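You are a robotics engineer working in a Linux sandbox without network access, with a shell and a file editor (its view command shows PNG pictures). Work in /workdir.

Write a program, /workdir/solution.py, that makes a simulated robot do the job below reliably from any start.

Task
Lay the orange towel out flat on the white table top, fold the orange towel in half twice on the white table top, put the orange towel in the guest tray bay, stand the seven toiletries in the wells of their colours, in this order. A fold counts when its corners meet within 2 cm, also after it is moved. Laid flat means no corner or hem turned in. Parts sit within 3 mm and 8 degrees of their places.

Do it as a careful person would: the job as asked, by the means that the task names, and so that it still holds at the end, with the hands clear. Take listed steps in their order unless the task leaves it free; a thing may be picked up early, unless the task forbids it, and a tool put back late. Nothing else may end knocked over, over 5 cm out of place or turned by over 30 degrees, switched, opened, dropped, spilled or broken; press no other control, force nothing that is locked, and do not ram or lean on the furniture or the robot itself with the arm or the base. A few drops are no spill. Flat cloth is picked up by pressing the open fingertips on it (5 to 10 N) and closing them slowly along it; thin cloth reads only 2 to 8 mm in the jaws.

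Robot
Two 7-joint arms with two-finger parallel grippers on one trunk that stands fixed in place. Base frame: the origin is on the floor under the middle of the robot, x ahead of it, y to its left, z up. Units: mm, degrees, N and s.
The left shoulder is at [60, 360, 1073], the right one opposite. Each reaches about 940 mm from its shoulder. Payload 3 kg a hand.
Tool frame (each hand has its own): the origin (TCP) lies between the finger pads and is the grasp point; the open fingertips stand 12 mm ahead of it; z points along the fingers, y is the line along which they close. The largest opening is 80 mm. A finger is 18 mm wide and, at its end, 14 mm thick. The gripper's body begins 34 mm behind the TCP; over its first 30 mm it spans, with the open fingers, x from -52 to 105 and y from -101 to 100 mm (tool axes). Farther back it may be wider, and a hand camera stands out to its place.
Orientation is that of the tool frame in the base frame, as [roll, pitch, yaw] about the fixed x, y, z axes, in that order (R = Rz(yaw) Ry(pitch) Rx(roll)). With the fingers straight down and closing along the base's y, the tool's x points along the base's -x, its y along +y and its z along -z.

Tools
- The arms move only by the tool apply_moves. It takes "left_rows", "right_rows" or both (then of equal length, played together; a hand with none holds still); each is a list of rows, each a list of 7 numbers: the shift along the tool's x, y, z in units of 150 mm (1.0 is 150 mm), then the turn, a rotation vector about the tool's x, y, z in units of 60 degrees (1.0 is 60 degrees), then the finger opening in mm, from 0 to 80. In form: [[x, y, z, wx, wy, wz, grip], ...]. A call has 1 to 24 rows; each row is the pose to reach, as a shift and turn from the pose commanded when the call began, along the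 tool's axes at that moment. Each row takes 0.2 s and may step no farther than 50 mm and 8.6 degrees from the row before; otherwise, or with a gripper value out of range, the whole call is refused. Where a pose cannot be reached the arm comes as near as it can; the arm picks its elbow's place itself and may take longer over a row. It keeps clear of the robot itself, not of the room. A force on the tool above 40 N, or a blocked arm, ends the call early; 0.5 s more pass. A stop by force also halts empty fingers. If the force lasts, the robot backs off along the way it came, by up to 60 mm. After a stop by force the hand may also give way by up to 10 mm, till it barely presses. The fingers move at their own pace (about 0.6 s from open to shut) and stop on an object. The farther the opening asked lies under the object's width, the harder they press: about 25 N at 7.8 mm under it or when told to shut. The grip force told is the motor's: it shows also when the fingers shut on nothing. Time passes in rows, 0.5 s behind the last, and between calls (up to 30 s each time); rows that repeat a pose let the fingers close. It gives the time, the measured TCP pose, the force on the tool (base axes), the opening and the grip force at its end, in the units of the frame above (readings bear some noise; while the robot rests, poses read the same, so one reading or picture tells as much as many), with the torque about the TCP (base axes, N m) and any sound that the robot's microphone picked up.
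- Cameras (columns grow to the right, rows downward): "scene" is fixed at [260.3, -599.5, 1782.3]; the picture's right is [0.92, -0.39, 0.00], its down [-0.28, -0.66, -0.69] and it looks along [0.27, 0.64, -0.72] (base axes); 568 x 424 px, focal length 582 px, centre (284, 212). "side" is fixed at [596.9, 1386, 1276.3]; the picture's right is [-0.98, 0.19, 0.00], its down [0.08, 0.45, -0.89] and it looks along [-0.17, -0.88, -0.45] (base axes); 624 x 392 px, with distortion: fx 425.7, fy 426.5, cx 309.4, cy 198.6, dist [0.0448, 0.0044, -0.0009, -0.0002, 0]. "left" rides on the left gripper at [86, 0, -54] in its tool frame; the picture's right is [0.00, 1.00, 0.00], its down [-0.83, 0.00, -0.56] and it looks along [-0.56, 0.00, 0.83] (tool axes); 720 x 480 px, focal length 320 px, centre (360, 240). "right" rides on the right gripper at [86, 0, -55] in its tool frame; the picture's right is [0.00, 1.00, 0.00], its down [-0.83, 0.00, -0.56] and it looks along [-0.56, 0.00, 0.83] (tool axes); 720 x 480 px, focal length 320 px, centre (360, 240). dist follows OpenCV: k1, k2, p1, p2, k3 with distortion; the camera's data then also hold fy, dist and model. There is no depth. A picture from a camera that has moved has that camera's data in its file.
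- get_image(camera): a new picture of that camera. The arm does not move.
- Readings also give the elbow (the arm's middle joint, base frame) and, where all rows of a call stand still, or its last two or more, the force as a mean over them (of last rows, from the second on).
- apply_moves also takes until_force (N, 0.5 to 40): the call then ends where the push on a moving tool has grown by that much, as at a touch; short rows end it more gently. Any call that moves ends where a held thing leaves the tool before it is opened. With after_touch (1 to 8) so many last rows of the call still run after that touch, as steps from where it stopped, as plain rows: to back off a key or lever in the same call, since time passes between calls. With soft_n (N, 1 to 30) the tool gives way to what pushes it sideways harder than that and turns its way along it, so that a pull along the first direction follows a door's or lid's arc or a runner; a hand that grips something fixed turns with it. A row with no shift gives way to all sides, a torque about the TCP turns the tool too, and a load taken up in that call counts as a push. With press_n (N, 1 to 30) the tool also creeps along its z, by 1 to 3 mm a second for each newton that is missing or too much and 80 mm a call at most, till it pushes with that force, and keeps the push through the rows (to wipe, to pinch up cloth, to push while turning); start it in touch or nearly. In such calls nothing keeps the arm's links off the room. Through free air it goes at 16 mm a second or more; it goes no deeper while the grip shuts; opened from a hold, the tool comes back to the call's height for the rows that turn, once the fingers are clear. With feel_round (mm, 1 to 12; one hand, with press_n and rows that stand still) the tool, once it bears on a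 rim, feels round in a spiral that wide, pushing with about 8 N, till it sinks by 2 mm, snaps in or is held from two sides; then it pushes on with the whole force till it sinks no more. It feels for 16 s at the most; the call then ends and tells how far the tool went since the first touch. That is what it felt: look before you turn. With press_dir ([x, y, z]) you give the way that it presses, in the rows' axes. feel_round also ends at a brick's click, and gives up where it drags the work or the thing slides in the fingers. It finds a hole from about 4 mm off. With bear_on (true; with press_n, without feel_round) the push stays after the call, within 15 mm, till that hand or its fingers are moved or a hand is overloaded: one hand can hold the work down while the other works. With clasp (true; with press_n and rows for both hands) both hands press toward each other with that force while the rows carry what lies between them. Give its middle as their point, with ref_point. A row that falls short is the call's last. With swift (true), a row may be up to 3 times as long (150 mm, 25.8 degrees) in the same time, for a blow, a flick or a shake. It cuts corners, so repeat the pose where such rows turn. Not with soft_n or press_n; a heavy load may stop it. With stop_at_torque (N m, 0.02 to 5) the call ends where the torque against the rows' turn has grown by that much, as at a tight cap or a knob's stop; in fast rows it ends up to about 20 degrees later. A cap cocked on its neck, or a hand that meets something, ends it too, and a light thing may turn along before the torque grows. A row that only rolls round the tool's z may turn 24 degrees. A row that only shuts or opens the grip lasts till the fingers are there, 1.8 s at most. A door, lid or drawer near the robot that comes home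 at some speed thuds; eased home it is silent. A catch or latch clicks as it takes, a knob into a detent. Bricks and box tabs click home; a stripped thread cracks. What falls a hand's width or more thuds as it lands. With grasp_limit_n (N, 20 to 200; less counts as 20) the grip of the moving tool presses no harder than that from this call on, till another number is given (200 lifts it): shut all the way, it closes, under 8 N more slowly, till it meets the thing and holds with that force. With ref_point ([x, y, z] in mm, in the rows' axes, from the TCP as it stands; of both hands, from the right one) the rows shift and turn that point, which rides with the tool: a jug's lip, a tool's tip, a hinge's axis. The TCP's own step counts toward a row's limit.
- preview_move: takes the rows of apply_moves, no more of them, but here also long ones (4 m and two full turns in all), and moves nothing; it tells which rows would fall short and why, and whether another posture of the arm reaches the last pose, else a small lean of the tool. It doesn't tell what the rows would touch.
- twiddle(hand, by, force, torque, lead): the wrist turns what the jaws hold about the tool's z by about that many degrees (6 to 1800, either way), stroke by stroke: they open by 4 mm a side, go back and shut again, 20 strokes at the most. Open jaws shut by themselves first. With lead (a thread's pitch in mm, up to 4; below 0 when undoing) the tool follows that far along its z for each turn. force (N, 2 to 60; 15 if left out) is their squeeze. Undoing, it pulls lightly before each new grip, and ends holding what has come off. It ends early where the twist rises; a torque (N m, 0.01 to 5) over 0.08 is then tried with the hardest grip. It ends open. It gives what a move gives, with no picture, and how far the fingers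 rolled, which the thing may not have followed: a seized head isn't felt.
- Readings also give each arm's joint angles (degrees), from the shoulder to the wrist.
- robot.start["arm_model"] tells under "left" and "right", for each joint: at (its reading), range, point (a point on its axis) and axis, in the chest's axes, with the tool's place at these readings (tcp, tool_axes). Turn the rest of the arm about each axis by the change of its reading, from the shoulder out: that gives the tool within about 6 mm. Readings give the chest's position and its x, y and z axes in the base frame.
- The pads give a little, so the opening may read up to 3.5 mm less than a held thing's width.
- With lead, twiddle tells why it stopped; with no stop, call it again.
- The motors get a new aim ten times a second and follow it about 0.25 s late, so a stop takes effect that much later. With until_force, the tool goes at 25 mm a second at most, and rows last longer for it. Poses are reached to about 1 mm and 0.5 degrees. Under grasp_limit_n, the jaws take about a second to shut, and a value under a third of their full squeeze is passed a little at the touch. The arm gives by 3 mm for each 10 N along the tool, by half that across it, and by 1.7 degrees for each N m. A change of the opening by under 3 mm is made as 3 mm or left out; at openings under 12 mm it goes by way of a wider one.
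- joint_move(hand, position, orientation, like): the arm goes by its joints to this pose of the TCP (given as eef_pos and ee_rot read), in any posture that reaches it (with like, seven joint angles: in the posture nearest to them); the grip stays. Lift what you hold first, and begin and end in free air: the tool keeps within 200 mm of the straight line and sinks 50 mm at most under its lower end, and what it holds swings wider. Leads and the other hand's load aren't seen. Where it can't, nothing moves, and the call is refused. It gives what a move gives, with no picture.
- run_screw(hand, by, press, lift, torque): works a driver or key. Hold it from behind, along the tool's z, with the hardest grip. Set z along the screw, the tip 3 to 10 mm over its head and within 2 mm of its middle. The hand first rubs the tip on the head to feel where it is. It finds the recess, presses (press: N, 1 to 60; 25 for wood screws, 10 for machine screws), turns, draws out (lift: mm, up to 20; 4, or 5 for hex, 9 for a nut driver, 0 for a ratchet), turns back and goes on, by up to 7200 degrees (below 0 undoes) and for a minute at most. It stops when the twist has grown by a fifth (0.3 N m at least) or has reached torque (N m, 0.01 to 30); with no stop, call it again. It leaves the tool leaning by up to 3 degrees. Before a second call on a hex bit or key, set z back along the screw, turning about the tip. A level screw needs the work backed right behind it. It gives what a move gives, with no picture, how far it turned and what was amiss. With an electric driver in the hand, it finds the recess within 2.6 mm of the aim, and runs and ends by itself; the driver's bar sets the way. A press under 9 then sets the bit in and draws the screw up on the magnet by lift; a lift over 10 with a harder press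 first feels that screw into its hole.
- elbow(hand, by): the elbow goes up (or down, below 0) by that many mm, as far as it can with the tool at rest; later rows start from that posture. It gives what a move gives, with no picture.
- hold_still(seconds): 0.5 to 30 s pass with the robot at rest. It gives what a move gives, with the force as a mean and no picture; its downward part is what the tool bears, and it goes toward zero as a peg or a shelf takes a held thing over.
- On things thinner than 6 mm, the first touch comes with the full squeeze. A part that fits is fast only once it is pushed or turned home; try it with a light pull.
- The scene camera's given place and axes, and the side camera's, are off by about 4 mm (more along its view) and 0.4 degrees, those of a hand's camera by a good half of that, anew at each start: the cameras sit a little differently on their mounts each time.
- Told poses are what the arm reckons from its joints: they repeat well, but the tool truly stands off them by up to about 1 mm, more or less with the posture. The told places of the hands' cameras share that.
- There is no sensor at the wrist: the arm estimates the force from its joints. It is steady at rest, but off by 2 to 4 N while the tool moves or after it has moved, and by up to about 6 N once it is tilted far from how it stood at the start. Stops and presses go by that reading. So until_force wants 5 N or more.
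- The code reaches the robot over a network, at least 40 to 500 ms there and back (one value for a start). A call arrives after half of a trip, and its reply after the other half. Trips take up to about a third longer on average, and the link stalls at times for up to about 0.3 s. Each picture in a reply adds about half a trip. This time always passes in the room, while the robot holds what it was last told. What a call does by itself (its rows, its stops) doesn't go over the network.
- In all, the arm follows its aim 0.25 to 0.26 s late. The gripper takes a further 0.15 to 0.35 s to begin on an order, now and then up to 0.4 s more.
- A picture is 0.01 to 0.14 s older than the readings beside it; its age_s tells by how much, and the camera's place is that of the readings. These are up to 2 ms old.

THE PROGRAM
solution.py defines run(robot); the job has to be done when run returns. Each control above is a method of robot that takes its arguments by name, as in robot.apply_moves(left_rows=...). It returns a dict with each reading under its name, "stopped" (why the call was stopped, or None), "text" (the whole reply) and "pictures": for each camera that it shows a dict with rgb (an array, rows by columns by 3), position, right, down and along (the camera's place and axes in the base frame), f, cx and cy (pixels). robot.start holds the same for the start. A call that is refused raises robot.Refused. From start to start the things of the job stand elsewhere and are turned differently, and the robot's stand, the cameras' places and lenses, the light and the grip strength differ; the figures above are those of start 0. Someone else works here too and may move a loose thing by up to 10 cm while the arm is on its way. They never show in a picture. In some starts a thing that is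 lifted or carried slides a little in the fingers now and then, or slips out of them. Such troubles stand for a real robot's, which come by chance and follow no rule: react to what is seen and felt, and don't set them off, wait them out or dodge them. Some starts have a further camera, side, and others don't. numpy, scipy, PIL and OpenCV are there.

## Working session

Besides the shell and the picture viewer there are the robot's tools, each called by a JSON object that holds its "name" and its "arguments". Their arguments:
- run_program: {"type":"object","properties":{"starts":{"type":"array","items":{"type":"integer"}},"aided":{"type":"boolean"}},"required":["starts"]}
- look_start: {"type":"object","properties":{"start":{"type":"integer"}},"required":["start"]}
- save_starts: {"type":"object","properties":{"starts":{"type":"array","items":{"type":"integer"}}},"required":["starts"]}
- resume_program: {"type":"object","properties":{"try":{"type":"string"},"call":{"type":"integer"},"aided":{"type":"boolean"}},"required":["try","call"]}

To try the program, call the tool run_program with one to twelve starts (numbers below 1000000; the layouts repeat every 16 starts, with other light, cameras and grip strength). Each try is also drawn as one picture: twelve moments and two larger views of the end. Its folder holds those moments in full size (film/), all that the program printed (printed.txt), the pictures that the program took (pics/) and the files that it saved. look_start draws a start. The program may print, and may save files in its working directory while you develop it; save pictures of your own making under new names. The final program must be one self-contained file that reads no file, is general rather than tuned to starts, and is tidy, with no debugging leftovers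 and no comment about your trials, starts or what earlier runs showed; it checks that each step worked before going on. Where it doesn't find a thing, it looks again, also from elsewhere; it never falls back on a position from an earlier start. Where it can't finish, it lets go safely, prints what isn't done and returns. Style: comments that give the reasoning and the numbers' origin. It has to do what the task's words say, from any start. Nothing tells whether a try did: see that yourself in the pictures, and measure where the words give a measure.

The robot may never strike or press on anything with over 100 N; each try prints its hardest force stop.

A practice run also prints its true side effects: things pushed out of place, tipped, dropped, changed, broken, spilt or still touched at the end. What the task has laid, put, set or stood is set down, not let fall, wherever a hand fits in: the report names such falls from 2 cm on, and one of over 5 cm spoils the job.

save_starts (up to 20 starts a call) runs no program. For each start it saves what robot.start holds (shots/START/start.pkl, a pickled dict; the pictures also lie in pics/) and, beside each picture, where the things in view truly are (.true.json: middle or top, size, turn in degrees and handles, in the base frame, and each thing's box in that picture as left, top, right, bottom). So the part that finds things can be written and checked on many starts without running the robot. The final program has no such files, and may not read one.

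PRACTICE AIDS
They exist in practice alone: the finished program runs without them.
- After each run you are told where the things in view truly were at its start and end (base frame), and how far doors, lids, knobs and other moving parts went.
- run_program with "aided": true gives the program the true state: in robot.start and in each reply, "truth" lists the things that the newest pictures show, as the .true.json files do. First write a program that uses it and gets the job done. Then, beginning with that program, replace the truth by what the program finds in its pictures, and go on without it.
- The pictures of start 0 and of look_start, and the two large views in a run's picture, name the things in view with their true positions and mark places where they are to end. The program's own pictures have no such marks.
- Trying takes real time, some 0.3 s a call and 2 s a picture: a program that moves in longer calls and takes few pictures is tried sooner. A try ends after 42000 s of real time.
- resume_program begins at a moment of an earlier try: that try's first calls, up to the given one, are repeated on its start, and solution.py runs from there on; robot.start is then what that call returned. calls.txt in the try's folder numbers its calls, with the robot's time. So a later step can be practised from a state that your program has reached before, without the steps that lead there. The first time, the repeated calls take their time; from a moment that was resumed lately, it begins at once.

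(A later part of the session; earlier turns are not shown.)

{"name": "run_program", "arguments": {"starts": [36,37,39,40,41,42,43], "aided": true}}

```text
start 36: the program ran to its end; ended at 262 s after 126 calls; force stops 0; side effects: none; picture: runs/028_start36/film.png
truly, at the start (base frame, mm): orange towel middle [546.0, 115.0, 761.0], its own corners [[492.0, 69.0, 743.0], [594.0, 17.0, 743.0], [601.0, 267.0, 744.0], [427.0, 85.0, 743.0]], 27% lying open; white table top top [615.0, -10.0, 740.0], turned -90.0 degrees; guest tray bay top [490.0, -268.0, 746.0], turned -90.0 degrees; green shampoo miniature middle [695.0, -14.0, 782.0], turned -179.0 degrees; yellow conditioner miniature middle [671.0, -111.0, 782.0], turned 55.0 degrees; blue shower gel miniature middle [787.0, -310.0, 777.0], turned 160.0 degrees; pink body lotion miniature middle [589.0, -523.0, 777.0], turned 6.0 degrees; purple bath foam miniature middle [720.0, 46.0, 785.0], turned 2.0 degrees; white hand wash miniature middle [787.0, 59.0, 779.0], turned -153.0 degrees; red face cream pot middle [775.0, -203.0, 765.0], turned -80.0 degrees; bamboo guest tray middle [490.0, -300.0, 753.0], turned -90.0 degrees; hand towel middle [882.0, -56.0, 965.0], its own corners [[887.0, -196.0, 828.0], [894.0, 85.0, 835.0], [874.0, 77.0, 853.0], [874.0, -194.0, 859.0]], 8% lying open
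truly, at the end (base frame, mm): orange towel middle [500.0, 110.0, 759.0], its own corners [[438.0, 92.0, 743.0], [436.0, -3.0, 743.0], [604.0, 266.0, 743.0], [392.0, 123.0, 743.0]], 32% lying open; white table top top [615.0, -10.0, 740.0], turned -90.0 degrees; guest tray bay top [490.0, -268.0, 746.0], turned -90.0 degrees; green shampoo miniature middle [625.0, -418.0, 788.0], turned -138.0 degrees; yellow conditioner miniature middle [580.0, -418.0, 788.0], turned -5.0 degrees; blue shower gel miniature middle [535.0, -418.0, 783.0], turned 160.0 degrees; pink body lotion miniature middle [490.0, -418.0, 783.0], turned 6.0 degrees; purple bath foam miniature middle [445.0, -418.0, 790.0], turned -18.0 degrees; white hand wash miniature middle [401.0, -418.0, 785.0], turned 167.0 degrees; red face cream pot middle [355.0, -418.0, 771.0], turned 60.0 degrees; bamboo guest tray middle [490.0, -300.0, 753.0], turned -90.0 degrees; folded pyjama top middle [537.0, 743.0, 771.0], turned -89.0 degrees; folded pyjama top middle [540.0, 748.0, 750.0], turned -91.0 degrees

start 37: the program ran to its end; ended at 429 s after 221 calls; force stops 0; side effects: none; picture: runs/028_start37/film.png
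truly, at the start (base frame, mm): orange towel middle [497.0, 103.0, 764.0], its own corners [[428.0, 78.0, 743.0], [514.0, -4.0, 743.0], [567.0, 233.0, 743.0], [391.0, 95.0, 743.0]], 24% lying open; white table top top [565.0, 40.0, 740.0], turned -90.0 degrees; guest tray bay top [440.0, -218.0, 746.0], turned -90.0 degrees; green shampoo miniature middle [753.0, -338.0, 782.0], turned -30.0 degrees; yellow conditioner miniature middle [803.0, -104.0, 782.0], turned -153.0 degrees; blue shower gel miniature middle [732.0, 40.0, 777.0], turned 66.0 degrees; pink body lotion miniature middle [702.0, -224.0, 777.0], turned -154.0 degrees; purple bath foam miniature middle [773.0, -182.0, 785.0], turned -51.0 degrees; white hand wash miniature middle [596.0, -59.0, 779.0], turned -47.0 degrees; red face cream pot middle [818.0, -257.0, 765.0], turned 159.0 degrees; bamboo guest tray middle [440.0, -250.0, 753.0], turned -90.0 degrees; hand towel middle [832.0, -6.0, 965.0], its own corners [[837.0, -146.0, 828.0], [844.0, 134.0, 835.0], [824.0, 126.0, 853.0], [824.0, -144.0, 859.0]], 8% lying open
truly, at the end (base frame, mm): orange towel middle [497.0, 103.0, 764.0], its own corners [[428.0, 78.0, 743.0], [514.0, -4.0, 743.0], [567.0, 233.0, 743.0], [391.0, 95.0, 743.0]], 24% lying open; white table top top [565.0, 40.0, 740.0], turned -90.0 degrees; guest tray bay top [440.0, -218.0, 746.0], turned -90.0 degrees; green shampoo miniature middle [575.0, -368.0, 788.0], turned -50.0 degrees; yellow conditioner miniature middle [803.0, -104.0, 782.0], turned -153.0 degrees; blue shower gel miniature middle [486.0, -367.0, 783.0], turned 131.0 degrees; pink body lotion miniature middle [440.0, -368.0, 783.0], turned -164.0 degrees; purple bath foam miniature middle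 [396.0, -368.0, 790.0], turned 79.0 degrees; white hand wash miniature middle [350.0, -367.0, 785.0], turned -47.0 degrees; red face cream pot middle [718.0, -259.0, 765.0], turned -151.0 degrees; hand towel middle [832.0, -6.0, 965.0], its own corners [[837.0, -147.0, 828.0], [844.0, 134.0, 835.0], [824.0, 126.0, 853.0], [824.0, -144.0, 859.0]], 8% lying open; folded pyjama top middle [487.0, 793.0, 771.0], turned -89.0 degrees; folded pyjama top middle [490.0, 797.0, 750.0], turned -91.0 degrees; bamboo guest tray middle [440.0, -250.0, 753.0], turned -90.0 degrees
FAIL Trouble('not every toiletry stands in its well')

start 39: the program ran to its end; ended at 256 s after 124 calls; force stops 0; side effects: none; picture: runs/028_start39/film.png
truly, at the start (base frame, mm): orange towel middle [614.0, 132.0, 762.0], its own corners [[567.0, 91.0, 743.0], [654.0, 28.0, 746.0], [674.0, 274.0, 744.0], [499.0, 113.0, 747.0]], 25% lying open; white table top top [665.0, 40.0, 740.0], turned -90.0 degrees; guest tray bay top [540.0, -218.0, 746.0], turned -90.0 degrees; green shampoo miniature middle [776.0, -479.0, 782.0], turned 21.0 degrees; yellow conditioner miniature middle [830.0, -80.0, 782.0], turned -157.0 degrees; blue shower gel miniature middle [708.0, -464.0, 777.0], turned -96.0 degrees; pink body lotion miniature middle [887.0, -230.0, 777.0], turned -93.0 degrees; purple bath foam miniature middle [627.0, -34.0, 785.0], turned -129.0 degrees; white hand wash miniature middle [833.0, -169.0, 779.0], turned 66.0 degrees; red face cream pot middle [844.0, -293.0, 765.0], turned 17.0 degrees; bamboo guest tray middle [540.0, -250.0, 753.0], turned -90.0 degrees; hand towel middle [932.0, -5.0, 965.0], its own corners [[937.0, -146.0, 828.0],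 [944.0, 135.0, 835.0], [924.0, 127.0, 853.0], [924.0, -144.0, 859.0]], 8% lying open
truly, at the end (base frame, mm): orange towel middle [614.0, 132.0, 762.0], its own corners [[567.0, 91.0, 743.0], [654.0, 28.0, 746.0], [674.0, 274.0, 744.0], [499.0, 113.0, 747.0]], 25% lying open; white table top top [665.0, 40.0, 740.0], turned -90.0 degrees; guest tray bay top [540.0, -218.0, 746.0], turned -90.0 degrees; green shampoo miniature middle [675.0, -368.0, 788.0], turned 21.0 degrees; yellow conditioner miniature middle [630.0, -368.0, 788.0], turned 164.0 degrees; blue shower gel miniature middle [586.0, -367.0, 783.0], turned -76.0 degrees; pink body lotion miniature middle [541.0, -368.0, 783.0], turned 46.0 degrees; purple bath foam miniature middle [495.0, -368.0, 790.0], turned -130.0 degrees; white hand wash miniature middle [450.0, -367.0, 785.0], turned 106.0 degrees; red face cream pot middle [404.0, -368.0, 771.0], turned 47.0 degrees; bamboo guest tray middle [540.0, -250.0, 753.0], turned -90.0 degrees; folded pyjama top middle [587.0, 793.0, 771.0], turned -89.0 degrees; folded pyjama top middle [590.0, 798.0, 750.0], turned -91.0 degrees

start 40: the program ran to its end; ended at 694 s after 349 calls; force stops 1, the hardest at 50 N; side effects: none; picture: runs/028_start40/film.png
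truly, at the start (base frame, mm): orange towel middle [489.0, 142.0, 761.0], its own corners [[402.0, 111.0, 743.0], [507.0, 34.0, 743.0], [617.0, 247.0, 743.0], [377.0, 255.0, 744.0]], 28% lying open; white table top top [615.0, -60.0, 740.0], turned -90.0 degrees; guest tray bay top [490.0, -318.0, 746.0], turned -90.0 degrees; green shampoo miniature middle [695.0, -290.0, 782.0], turned 138.0 degrees; yellow conditioner miniature middle [801.0, -334.0, 782.0], turned -166.0 degrees; blue shower gel miniature middle [737.0, -470.0, 777.0], turned 0.0 degrees; pink body lotion miniature middle [712.0, -64.0, 777.0], turned 33.0 degrees; purple bath foam miniature middle [696.0, -402.0, 785.0], turned 43.0 degrees; white hand wash miniature middle [754.0, 17.0, 779.0], turned -45.0 degrees; red face cream pot middle [862.0, -495.0, 765.0], turned 133.0 degrees
truly, at the end (base frame, mm): orange towel middle [489.0, 142.0, 761.0], its own corners [[402.0, 111.0, 743.0], [507.0, 34.0, 743.0], [617.0, 247.0, 743.0], [377.0, 255.0, 744.0]], 28% lying open; white table top top [615.0, -60.0, 740.0], turned -90.0 degrees; guest tray bay top [490.0, -315.0, 746.0], turned -90.0 degrees; green shampoo miniature middle [624.0, -466.0, 788.0], turned 137.0 degrees; yellow conditioner miniature middle [580.0, -467.0, 788.0], turned -127.0 degrees; blue shower gel miniature middle [535.0, -466.0, 783.0], turned -30.0 degrees; pink body lotion miniature middle [499.0, -459.0, 803.0], turned 68.0 degrees; purple bath foam miniature middle [444.0, -464.0, 790.0], turned 44.0 degrees; white hand wash miniature middle [754.0, 17.0, 779.0], turned -45.0 degrees; red face cream pot middle [354.0, -466.0, 771.0], turned -81.0 degrees; bamboo guest tray middle [490.0, -347.0, 753.0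], turned -90.0 degrees; folded pyjama top middle [537.0, 693.0, 771.0], turned -89.0 degrees; folded pyjama top middle [540.0, 698.0, 750.0], turned -91.0 degrees
FAIL Trouble('not every toiletry stands in its well')

start 41: the program ran to its end; ended at 468 s after 200 calls; force stops 0; side effects: none; picture: runs/028_start41/film.png
truly, at the start (base frame, mm): orange towel middle [511.0, 182.0, 760.0], its own corners [[444.0, 150.0, 743.0], [528.0, 68.0, 743.0], [594.0, 318.0, 744.0], [397.0, 205.0, 769.0]], 28% lying open; white table top top [615.0, -10.0, 740.0], turned -90.0 degrees; guest tray bay top [490.0, -268.0, 746.0], turned -90.0 degrees; green shampoo miniature middle [718.0, -147.0, 782.0], turned 12.0 degrees; yellow conditioner miniature middle [623.0, -101.0, 782.0], turned 28.0 degrees; blue shower gel miniature middle [706.0, -87.0, 777.0], turned 73.0 degrees; pink body lotion miniature middle [783.0, -281.0, 777.0], turned -7.0 degrees; purple bath foam miniature middle [753.0, -488.0, 785.0], turned 145.0 degrees; white hand wash miniature middle [695.0, -252.0, 779.0], turned -70.0 degrees; red face cream pot middle [791.0, -223.0, 765.0], turned 129.0 degrees
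truly, at the end (base frame, mm): orange towel middle [511.0, 182.0, 760.0], its own corners [[444.0, 150.0, 743.0], [528.0, 68.0, 743.0], [594.0, 318.0, 744.0], [397.0, 205.0, 769.0]], 28% lying open; white table top top [615.0, -10.0, 740.0], turned -90.0 degrees; guest tray bay top [490.0, -268.0, 746.0], turned -90.0 degrees; green shampoo miniature middle [625.0, -419.0, 788.0], turned 83.0 degrees; yellow conditioner miniature middle [581.0, -418.0, 788.0], turned 27.0 degrees; blue shower gel miniature middle [536.0, -418.0, 783.0], turned 77.0 degrees; pink body lotion miniature middle [489.0, -418.0, 783.0], turned -47.0 degrees; purple bath foam miniature middle [445.0, -418.0, 790.0], turned 145.0 degrees; white hand wash miniature middle [400.0, -418.0, 785.0], turned -69.0 degrees; red face cream pot middle [766.0, -249.0, 765.0], turned 123.0 degrees; hand towel middle [882.0, -56.0, 965.0], its own corners [[887.0, -196.0, 828.0], [894.0, 85.0, 835.0], [874.0, 77.0, 853.0], [874.0, -194.0, 859.0]], 8% lying open; bamboo guest tray middle [490.0, -300.0, 753.0], turned -90.0 degrees; folded pyjama top middle [537.0, 743.0, 771.0], turned -89.0 degrees; folded pyjama top middle [540.0, 748.0, 750.0], turned -91.0 degrees
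FAIL Trouble('not every toiletry stands in its well')

start 42: the program ran to its end; ended at 260 s after 126 calls; force stops 0; side effects: none; picture: runs/028_start42/film.png
truly, at the start (base frame, mm): orange towel middle [689.0, 71.0, 762.0], its own corners [[625.0, 48.0, 743.0], [682.0, -41.0, 744.0], [805.0, 195.0, 744.0], [581.0, 98.0, 763.0]], 27% lying open; white table top top [715.0, -60.0, 740.0], turned -90.0 degrees; guest tray bay top [590.0, -318.0, 746.0], turned -90.0 degrees; green shampoo miniature middle [793.0, -366.0, 782.0], turned -135.0 degrees; yellow conditioner miniature middle [883.0, -309.0, 782.0], turned 124.0 degrees; blue shower gel miniature middle [889.0, -125.0, 777.0], turned 74.0 degrees; pink body lotion miniature middle [838.0, -205.0, 777.0], turned -99.0 degrees; purple bath foam miniature middle [856.0, -439.0, 785.0], turned -33.0 degrees; white hand wash miniature middle [716.0, -174.0, 779.0], turned -153.0 degrees; red face cream pot middle [788.0, -57.0, 765.0], turned 176.0 degrees
truly, at the end (base frame, mm): orange towel middle [689.0, 71.0, 762.0], its own corners [[625.0, 48.0, 743.0], [682.0, -41.0, 744.0], [805.0, 195.0, 744.0], [581.0, 98.0, 763.0]], 27% lying open; white table top top [715.0, -60.0, 740.0], turned -90.0 degrees; guest tray bay top [590.0, -318.0, 746.0], turned -90.0 degrees; green shampoo miniature middle [726.0, -467.0, 788.0], turned -135.0 degrees; yellow conditioner miniature middle [680.0, -468.0, 788.0], turned 153.0 degrees; blue shower gel miniature middle [635.0, -468.0, 783.0], turned 104.0 degrees; pink body lotion miniature middle [589.0, -468.0, 783.0], turned -69.0 degrees; purple bath foam miniature middle [545.0, -468.0, 790.0], turned 16.0 degrees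; white hand wash miniature middle [500.0, -467.0, 785.0], turned -155.0 degrees; red face cream pot middle [455.0, -468.0, 771.0], turned 175.0 degrees; bamboo guest tray middle [590.0, -350.0, 753.0], turned -90.0 degrees; folded pyjama top middle [637.0, 693.0, 771.0], turned -89.0 degrees; folded pyjama top middle [640.0, 698.0, 750.0], turned -91.0 degrees

start 43: the program ran to its end; ended at 236 s after 118 calls; force stops 0; side effects: none; picture: runs/028_start43/film.png
truly, at the start (base frame, mm): orange towel middle [479.0, 156.0, 759.0], its own corners [[443.0, 102.0, 743.0], [538.0, 50.0, 747.0], [512.0, 309.0, 744.0], [312.0, 180.0, 744.0]], 33% lying open; white table top top [615.0, -60.0, 740.0], turned -90.0 degrees; guest tray bay top [490.0, -318.0, 746.0], turned -90.0 degrees; green shampoo miniature middle [599.0, -561.0, 782.0], turned 118.0 degrees; yellow conditioner miniature middle [744.0, -356.0, 782.0], turned 34.0 degrees; blue shower gel miniature middle [877.0, -425.0, 777.0], turned 70.0 degrees; pink body lotion miniature middle [846.0, -256.0, 777.0], turned -168.0 degrees; purple bath foam miniature middle [680.0, -150.0, 785.0], turned -50.0 degrees; white hand wash miniature middle [732.0, 16.0, 779.0], turned -22.0 degrees; red face cream pot middle [699.0, -80.0, 765.0], turned 75.0 degrees; bamboo guest tray middle [490.0, -350.0, 753.0], turned -90.0 degrees
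truly, at the end (base frame, mm): orange towel middle [479.0, 156.0, 759.0], its own corners [[443.0, 102.0, 743.0], [538.0, 50.0, 747.0], [512.0, 309.0, 744.0], [312.0, 180.0, 744.0]], 33% lying open; white table top top [615.0, -60.0, 740.0], turned -90.0 degrees; guest tray bay top [490.0, -318.0, 746.0], turned -90.0 degrees; green shampoo miniature middle [625.0, -468.0, 788.0], turned -172.0 degrees; yellow conditioner miniature middle [580.0, -468.0, 788.0], turned 34.0 degrees; blue shower gel miniature middle [535.0, -468.0, 783.0], turned 101.0 degrees; pink body lotion miniature middle [491.0, -469.0, 783.0], turned -38.0 degrees; purple bath foam miniature middle [445.0, -468.0, 790.0], turned -49.0 degrees; white hand wash miniature middle [400.0, -467.0, 785.0], turned 18.0 degrees; red face cream pot middle [355.0, -468.0, 771.0], turned 45.0 degrees; bamboo guest tray middle [490.0, -350.0, 753.0], turned -90.0 degrees; folded pyjama top middle [537.0, 693.0, 771.0], turned -89.0 degrees; folded pyjama top middle [540.0, 697.0, 750.0], turned -91.0 degrees
```

```bash
cd /workdir && for s in 37 41 40; do echo == $s; grep -e ^choice -e TROUBLE -e lying -e PREVIEW -e "   well" -e "limit at" runs/028_start$s/log.txt | cut -c1-200 | uniq -c | head -32; done
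```

```text
== 37
      1 choice ('pink', 'right', 0) []
      1 choice ('blue', 'right', 0) []
      1 TROUBLE a bottle slipped out of the fingers
      1 choice ('green', 'right', 12) []
      1 choice ('white', 'right', -15) []
      1 choice ('blue', 'right', -15) []
      1 choice ('purple', 'right', 12) []
      1 choice ('yellow', 'right', 22) []
      1 TROUBLE no clear way to grasp the yellow bottle
      1 choice ('yellow', 'right', 22) []
      1 TROUBLE no clear way to grasp the yellow bottle
      1 choice ('yellow', 'right', 22) []
      1 TROUBLE no clear way to grasp the yellow bottle
      1 choice ('yellow', 'right', 22) []
      1 TROUBLE no clear way to grasp the yellow bottle
      1 choice ('yellow', 'right', 22) []
      1 TROUBLE no clear way to grasp the yellow bottle
      1 choice ('yellow', 'right', 22) []
      1 TROUBLE no clear way to grasp the yellow bottle
      1 choice ('yellow', 'right', 22) []
      1 TROUBLE no clear way to grasp the yellow bottle
      1 choice ('yellow', 'right', 22) []
      1 TROUBLE no clear way to grasp the yellow bottle
      1 choice ('yellow', 'right', 22) []
      1 TROUBLE no clear way to grasp the yellow bottle
      1 choice None []
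      1 choice ('yellow', 'right', 22) []
      1 TROUBLE no clear way to grasp the yellow bottle
      1 choice ('yellow', 'right', 22) []
      1 TROUBLE no clear way to grasp the yellow bottle
      1 choice ('yellow', 'right', 22) []
      1 TROUBLE no clear way to grasp the yellow bottle
== 41
      1 choice ('purple', 'right', 0) []
      1 choice ('yellow', 'right', 0) []
      1 choice ('green', 'right', 0) []
      1 choice ('blue', 'right', 0) []
      1 choice ('white', 'right', 0) []
      1 choice ('pink', 'right', 0) []
      2 choice None []
      1    well red [-12. -12.   0.] 0.0
      1    well blue [ 1.5 -0.6  0. ] 0.88
      1    well pink [-0.8 -0.8  0. ] 0.86
      1    well white [-1.7 -0.5  0. ] 0.78
      1    well yellow [ 1.8 -0.9  0. ] 0.85
      1    well green [ 1.6 -1.9  0. ] 0.8
      1    well purple [-0.3 -0.6  0. ] 0.77
      1 choice None []
      1 TROUBLE the fingers missed the red bottle
      2 choice None []
      1    well red [-12. -12.   0.] 0.0
      1    well blue [ 1.4 -0.7  0. ] 0.89
      1    well pink [-0.7 -0.7  0. ] 0.88
      1    well white [-1.3 -0.5  0. ] 0.8
      1    well yellow [ 1.6 -0.8  0. ] 0.85
      1    well green [ 1.5 -1.7  0. ] 0.82
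      1    well purple [-0.4 -0.4  0. ] 0.77
      2 choice None []
      1    well red [-12. -12.   0.] 0.0
      1    well blue [ 1.2 -0.8  0. ] 0.87
      1    well pink [-0.8 -1.   0. ] 0.87
      1    well white [-1.5 -0.7  0. ] 0.77
      1    well yellow [ 1.3 -0.9  0. ] 0.85
      1    well green [ 1.3 -1.7  0. ] 0.79
      1    well purple [-0.3 -0.5  0. ] 0.73
== 40
      1 choice ('purple', 'right', 0) []
      1 choice ('green', 'right', 0) []
      1 choice ('blue', 'right', 0) []
      1 choice ('yellow', 'right', 12) []
      1 choice ('pink', 'right', 0) []
      1 TROUBLE a bottle slipped out of the fingers
      1 choice ('pink', 'right', 12) []
      1 TROUBLE the pink bottle is not where it was
      1 choice ('pink', 'right', -15) []
      1 TROUBLE the pink bottle is not where it was
      1 choice ('pink', 'right', 0) []
      1 TROUBLE the pink bottle is not where it was
      1 choice ('red', 'right', 22) []
      1 TROUBLE a bottle slipped out of the fingers
      1 choice ('red', 'right', -15) []
      1 TROUBLE the red bottle is not where it was
      1 choice ('red', 'right', -15) []
      1 TROUBLE the red bottle is not where it was
      1 choice ('red', 'right', 12) []
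      1 TROUBLE the red bottle is not where it was
      1 choice ('pink', 'right', 12) []
      1 TROUBLE the pink bottle is not where it was
      1 choice ('pink', 'right', -15) []
      1 TROUBLE the pink bottle is not where it was
      1 choice ('red', 'right', -15) []
      1 TROUBLE the fingers missed the red bottle
      1 choice ('red', 'right', -25) []
      1 [256] apply 1s t=502.9  R [ 350.3 -469.1  811.5] [ 180.  -25. -180.] F [-0.4  0.2 -0.9] gap 0.0 [-24   7   6 156 -12  42  -8] row 1 (right hand): the force on the tool passed its limit at 50 N (the re
      1 TROUBLE the arm was stopped: stopped in row 1 (right hand): the force on the tool passed its limit at 50 N (the readings are from after the stop); the commanded pose is now the measured one
      1 choice ('red', 'right', 30) []
      1 TROUBLE the red bottle is not where it was
      1 choice ('red', 'right', 12) []
```

```bash
cd /workdir && grep -B7 -m1 "TROUBLE a bottle" runs/028_start37/log.txt | cut -c1-200;  grep -B4 -m1 "TROUBLE no clear" runs/028_start37/log.txt | cut -c1-200; echo; grep -B9 -A3 "TROUBLE a bottle" runs/028_start40/log.txt | cut -c1-200; grep -B12 -m1 "TROUBLE the fingers missed" runs/028_start40/log.txt | cut -c1-200;  grep -B9 -m1 "TROUBLE the fingers missed" runs/028_start41/log.txt | cut -c1-200
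```

```text
[29] apply 1s t=56.0  R [730.8  38.4 796.3] [-180.   -0. -180.] F [ 0.3 -1.2  0.5] gap 30.8 [ 24  66  13  56 -14  60  36] 
[30] apply 5s t=61.7  R [ 631.4 -365.6  807.9] [-180.   -0. -154.] F [ 0.6  0.3 -0.1] gap 30.8 [-19  30  18 121 -18  31 -14] 
     TRUTH blue shower gel miniature [632.0, -365.0, 789.0] 0
[31] apply 1s t=63.3  R [ 546.9 -426.   810.1] [-180.    0. -147.] F [ 0.5  0.2 -0.4] gap 0.0 [-29  21  19 138 -18  23 -28] row 6 (right hand): the held thing left the tool
     TRUTH blue shower gel miniature [616.0, -415.0, 777.0] 0
[32] apply 1s t=65.2  R [ 547.  -426.4  810.9] [-180.    0. -147.] F [ 0.5 -0.4 -0.1] gap 79.6 [-29  21  19 138 -18  23 -28] 
[33] apply 1s t=67.1  R [ 546.2 -426.1  899.8] [-180.    0. -147.] F [ 0.6 -0.2 -0.1] gap 79.6 [-33   7  25 139  -6  34 -37] 
TROUBLE a bottle slipped out of the fingers
[91] apply 1s t=188.7  R [ 395.3 -368.2  969.9] [-180.   12.  -40.] F [-0.5 -0.7  0.5] gap 34.7 [-122   50  116  155  -38   67 -112] 
[92] joint 3s t=193.5 {'hand': 'right', 'position': [489.89253376421243, -369.61298152424445, 1000.0], 'orientation': [180, 0, 180], 'like': [np.float64(-1.2809980433805617), -10, 0, 140, 0, 50, np.fl
[93] apply 2s t=197.2  R [ 777.6 -104.1  860.7] [180.  22. 180.] F [ 0.1 -1.1 -0.3] gap 79.6 [ 14  45   7  90 -26  26  39] 
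[94] get_i 1s t=None {'camera': 'right'} 
TROUBLE no clear way to grasp the yellow bottle

[67] apply 2s t=132.9 {'until_force': 6} R [714.4 -63.9 800.1] [ 180.    0. -170.] F [-1.2  0.   0.9] gap 51.9 [ 13  51  14  84 -15  47  22] 
[68] apply 1s t=134.7  R [714.3 -64.  800. ] [ 180.    0. -170.] F [-1.  -0.2  1. ] gap 30.9 [ 13  51  14  84 -15  47  22] 
[69] apply 5s t=141.0  R [ 671.1 -527.8  813. ] [ 180.    0. -150.] F [-0.3 -0.5  2.4] gap 23.3 [-30  37  15 108 -14  37 -36] 
     TRUTH pink body lotion miniature [681.0, -521.0, 777.0] 1
[70] apply 3s t=144.7  R [ 490.4 -468.9  859.2] [ 180.    0. -140.] F [-1.6 -0.2  0.1] gap 23.3 [-41   7  26 148  -7  26 -49] 
     TRUTH pink body lotion miniature [499.0, -461.0, 823.0] 1
[71] apply 1s t=146.6  R [ 490.6 -469.   860.4] [ 180.    0. -140.] F [-1.5 -0.1  0.6] gap 79.6 [-41   7  26 148  -7  26 -49] 
     TRUTH pink body lotion miniature [499.0, -461.0, 803.0] 0
[72] apply 1s t=148.4  R [ 489.7 -468.9  948.6] [ 180.    0. -140.] F [-1.5  0.  -0.8] gap 79.6 [-40  -8  26 147   5  40 -58] 
TROUBLE a bottle slipped out of the fingers
[73] apply 1s t=150.9  R [ 587.1 -490.7 1017. ] [-180.    1. -180.] F [-2.5 -0.1  0.1] gap 79.6 [-41   2  27 124  -1  53 -13] 
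[74] get_i 1s t=None {'camera': 'right'} 
[75] apply 2s t=154.2  R [ 587.3 -269.9 1018. ] [-180.    1. -180.] F [-1.4  0.  -0.5] gap 79.6 [-27   1  36 126  -1  52  10] 
--
     TRUTH red face cream pot [358.0, -468.0, 786.0] 6
[143] get_i 1s t=None {'camera': 'right'} 
   foot [-5.4  1.8  0. ] 0.42 well [ 357.4 -470.1] [ 0.2 -0.1] 0.84
[144] apply 2s t=280.3  R [ 362.1 -470.5  816.6] [180.  22. -30.] F [-2.1 -3.2  0.7] gap 30.7 [-110   46   77  151  -53   60 -133] 
     TRUTH red face cream pot [357.0, -468.0, 781.0] 5
[145] apply 2s t=281.7 {'until_force': 5} R [ 365.  -472.   812.8] [180.  22. -30.] F [ 0.3 -0.4  1.5] gap 0.0 [-109   46   76  150  -53   60 -133] row 4 (right hand): the held thing left the tool
     TRUTH red face cream pot [354.0, -467.0, 771.0] 0
[146] apply 1s t=283.3  R [ 364.2 -472.1  813.5] [180.  22. -30.] F [-0.2 -0.6  0.5] gap 79.8 [-109   46   76  150  -53   60 -133] 
[147] apply 1s t=285.3  R [ 364.  -472.3  902.6] [180.  22. -30.] F [-0.2  0.  -0.1] gap 79.8 [-124   47   98  151  -43   72 -136] 
TROUBLE a bottle slipped out of the fingers
[148] apply 1s t=286.4  R [ 363.9 -472.4  902.4] [180.  22. -30.] F [-0.2  0.1 -0.1] gap 79.8 [-124   47   97  151  -43   72 -136] 
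[149] apply 1s t=287.4  R [ 364.5 -472.   969.6] [180.  22. -30.] F [-0.3  0.4  0.1] gap 79.8 [-129   51  110  148  -37   82 -136] 
[150] joint 3s t=292.4 {'hand': 'right', 'position': [463.6454776028063, -508.22391308693216, 1000.0], 'orientation': [180, 0, 180], 'like': [np.float64(-20.16389723246858), -10, 0, 140, 0, 50, np.flo
[234] get_i 1s t=None {'camera': 'right'} 
choice ('red', 'right', -15) []
[235] apply 2s t=460.9  R [ 358.4 -467.2  859.6] [ 180.  -15. -180.] F [-1.1  0.7 -1.1] gap 79.8 [-25  -6   7 162  -6  39 -13] 
[236] get_i 1s t=None {'camera': 'right'} 
[237] apply 1s t=463.3  R [ 351.4 -468.3  859.9] [ 180.  -15. -180.] F [-0.7  0.5 -1.3] gap 54.0 [-26  -7   7 163  -6  39 -14] 
[238] apply 2s t=466.0 {'until_force': 6} R [ 351.9 -468.7  809.3] [ 180.  -15. -180.] F [ 0.  -0.1  0. ] gap 54.0 [-26   4   6 162 -11  29 -10] 
[239] apply 1s t=467.5  R [ 352.  -468.9  810.2] [ 180.  -15. -180.] F [-0.5  0.3  4.2] gap 0.0 [-26   4   6 162 -11  29 -10] 
     TRUTH purple bath foam miniature [445.0, -470.0, 791.0] 0
     TRUTH red face cream pot [354.0, -470.0, 771.0] 0
     TRUTH bamboo guest tray [489.0, -352.0, 753.0] 0
[240] apply 1s t=468.9  R [ 351.9 -468.9  810.4] [ 180.  -15. -180.] F [-0.3 -0.1  0. ] gap 43.7 [-26   3   6 162 -11  29 -10] 
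[241] apply 1s t=470.9  R [ 351.4 -468.1  899.9] [ 180.  -15. -180.] F [-0.3 -0.9 -1.2] gap 43.7 [-24 -15   6 162  -4  47 -15] 
TROUBLE the fingers missed the red bottle
choice None []
[113] apply 3s t=262.2  R [ 764.8 -219.   859.6] [-180.    0.  180.] F [-1.   1.7  0.8] gap 80.0 [  1  45  13  84 -11  52  18] 
[114] get_i 1s t=None {'camera': 'right'} 
[115] apply 1s t=264.8  R [ 763.7 -219.   859.9] [-180.    0.  180.] F [-1.   2.1  1. ] gap 54.0 [  1  45  13  85 -11  52  18] 
[116] apply 2s t=268.7 {'until_force': 6} R [ 764.  -219.4  783.8] [-180.    0.  180.] F [-1.4  0.3  1.2] gap 54.0 [  2  53  11  83 -12  46  18] 
     TRUTH red face cream pot [708.0, -261.0, 765.0] 0
[117] apply 1s t=270.6  R [ 764.  -219.5  783.9] [-180.    0.  180.] F [-1.3  0.3  1.2] gap 0.0 [  2  53  11  83 -12  46  18] 
[118] apply 1s t=272.2  R [ 764.2 -219.5  784.7] [-180.    0.  180.] F [-1.3  0.2  0.7] gap 44.0 [  2  52  11  83 -12  46  18] 
[119] apply 1s t=274.3  R [ 764.  -220.2  873.4] [-180.    0.  180.] F [ 0.7  0.1 -0.6] gap 44.0 [  2  43  12  85 -11  53  17] 
TROUBLE the fingers missed the red bottle
```

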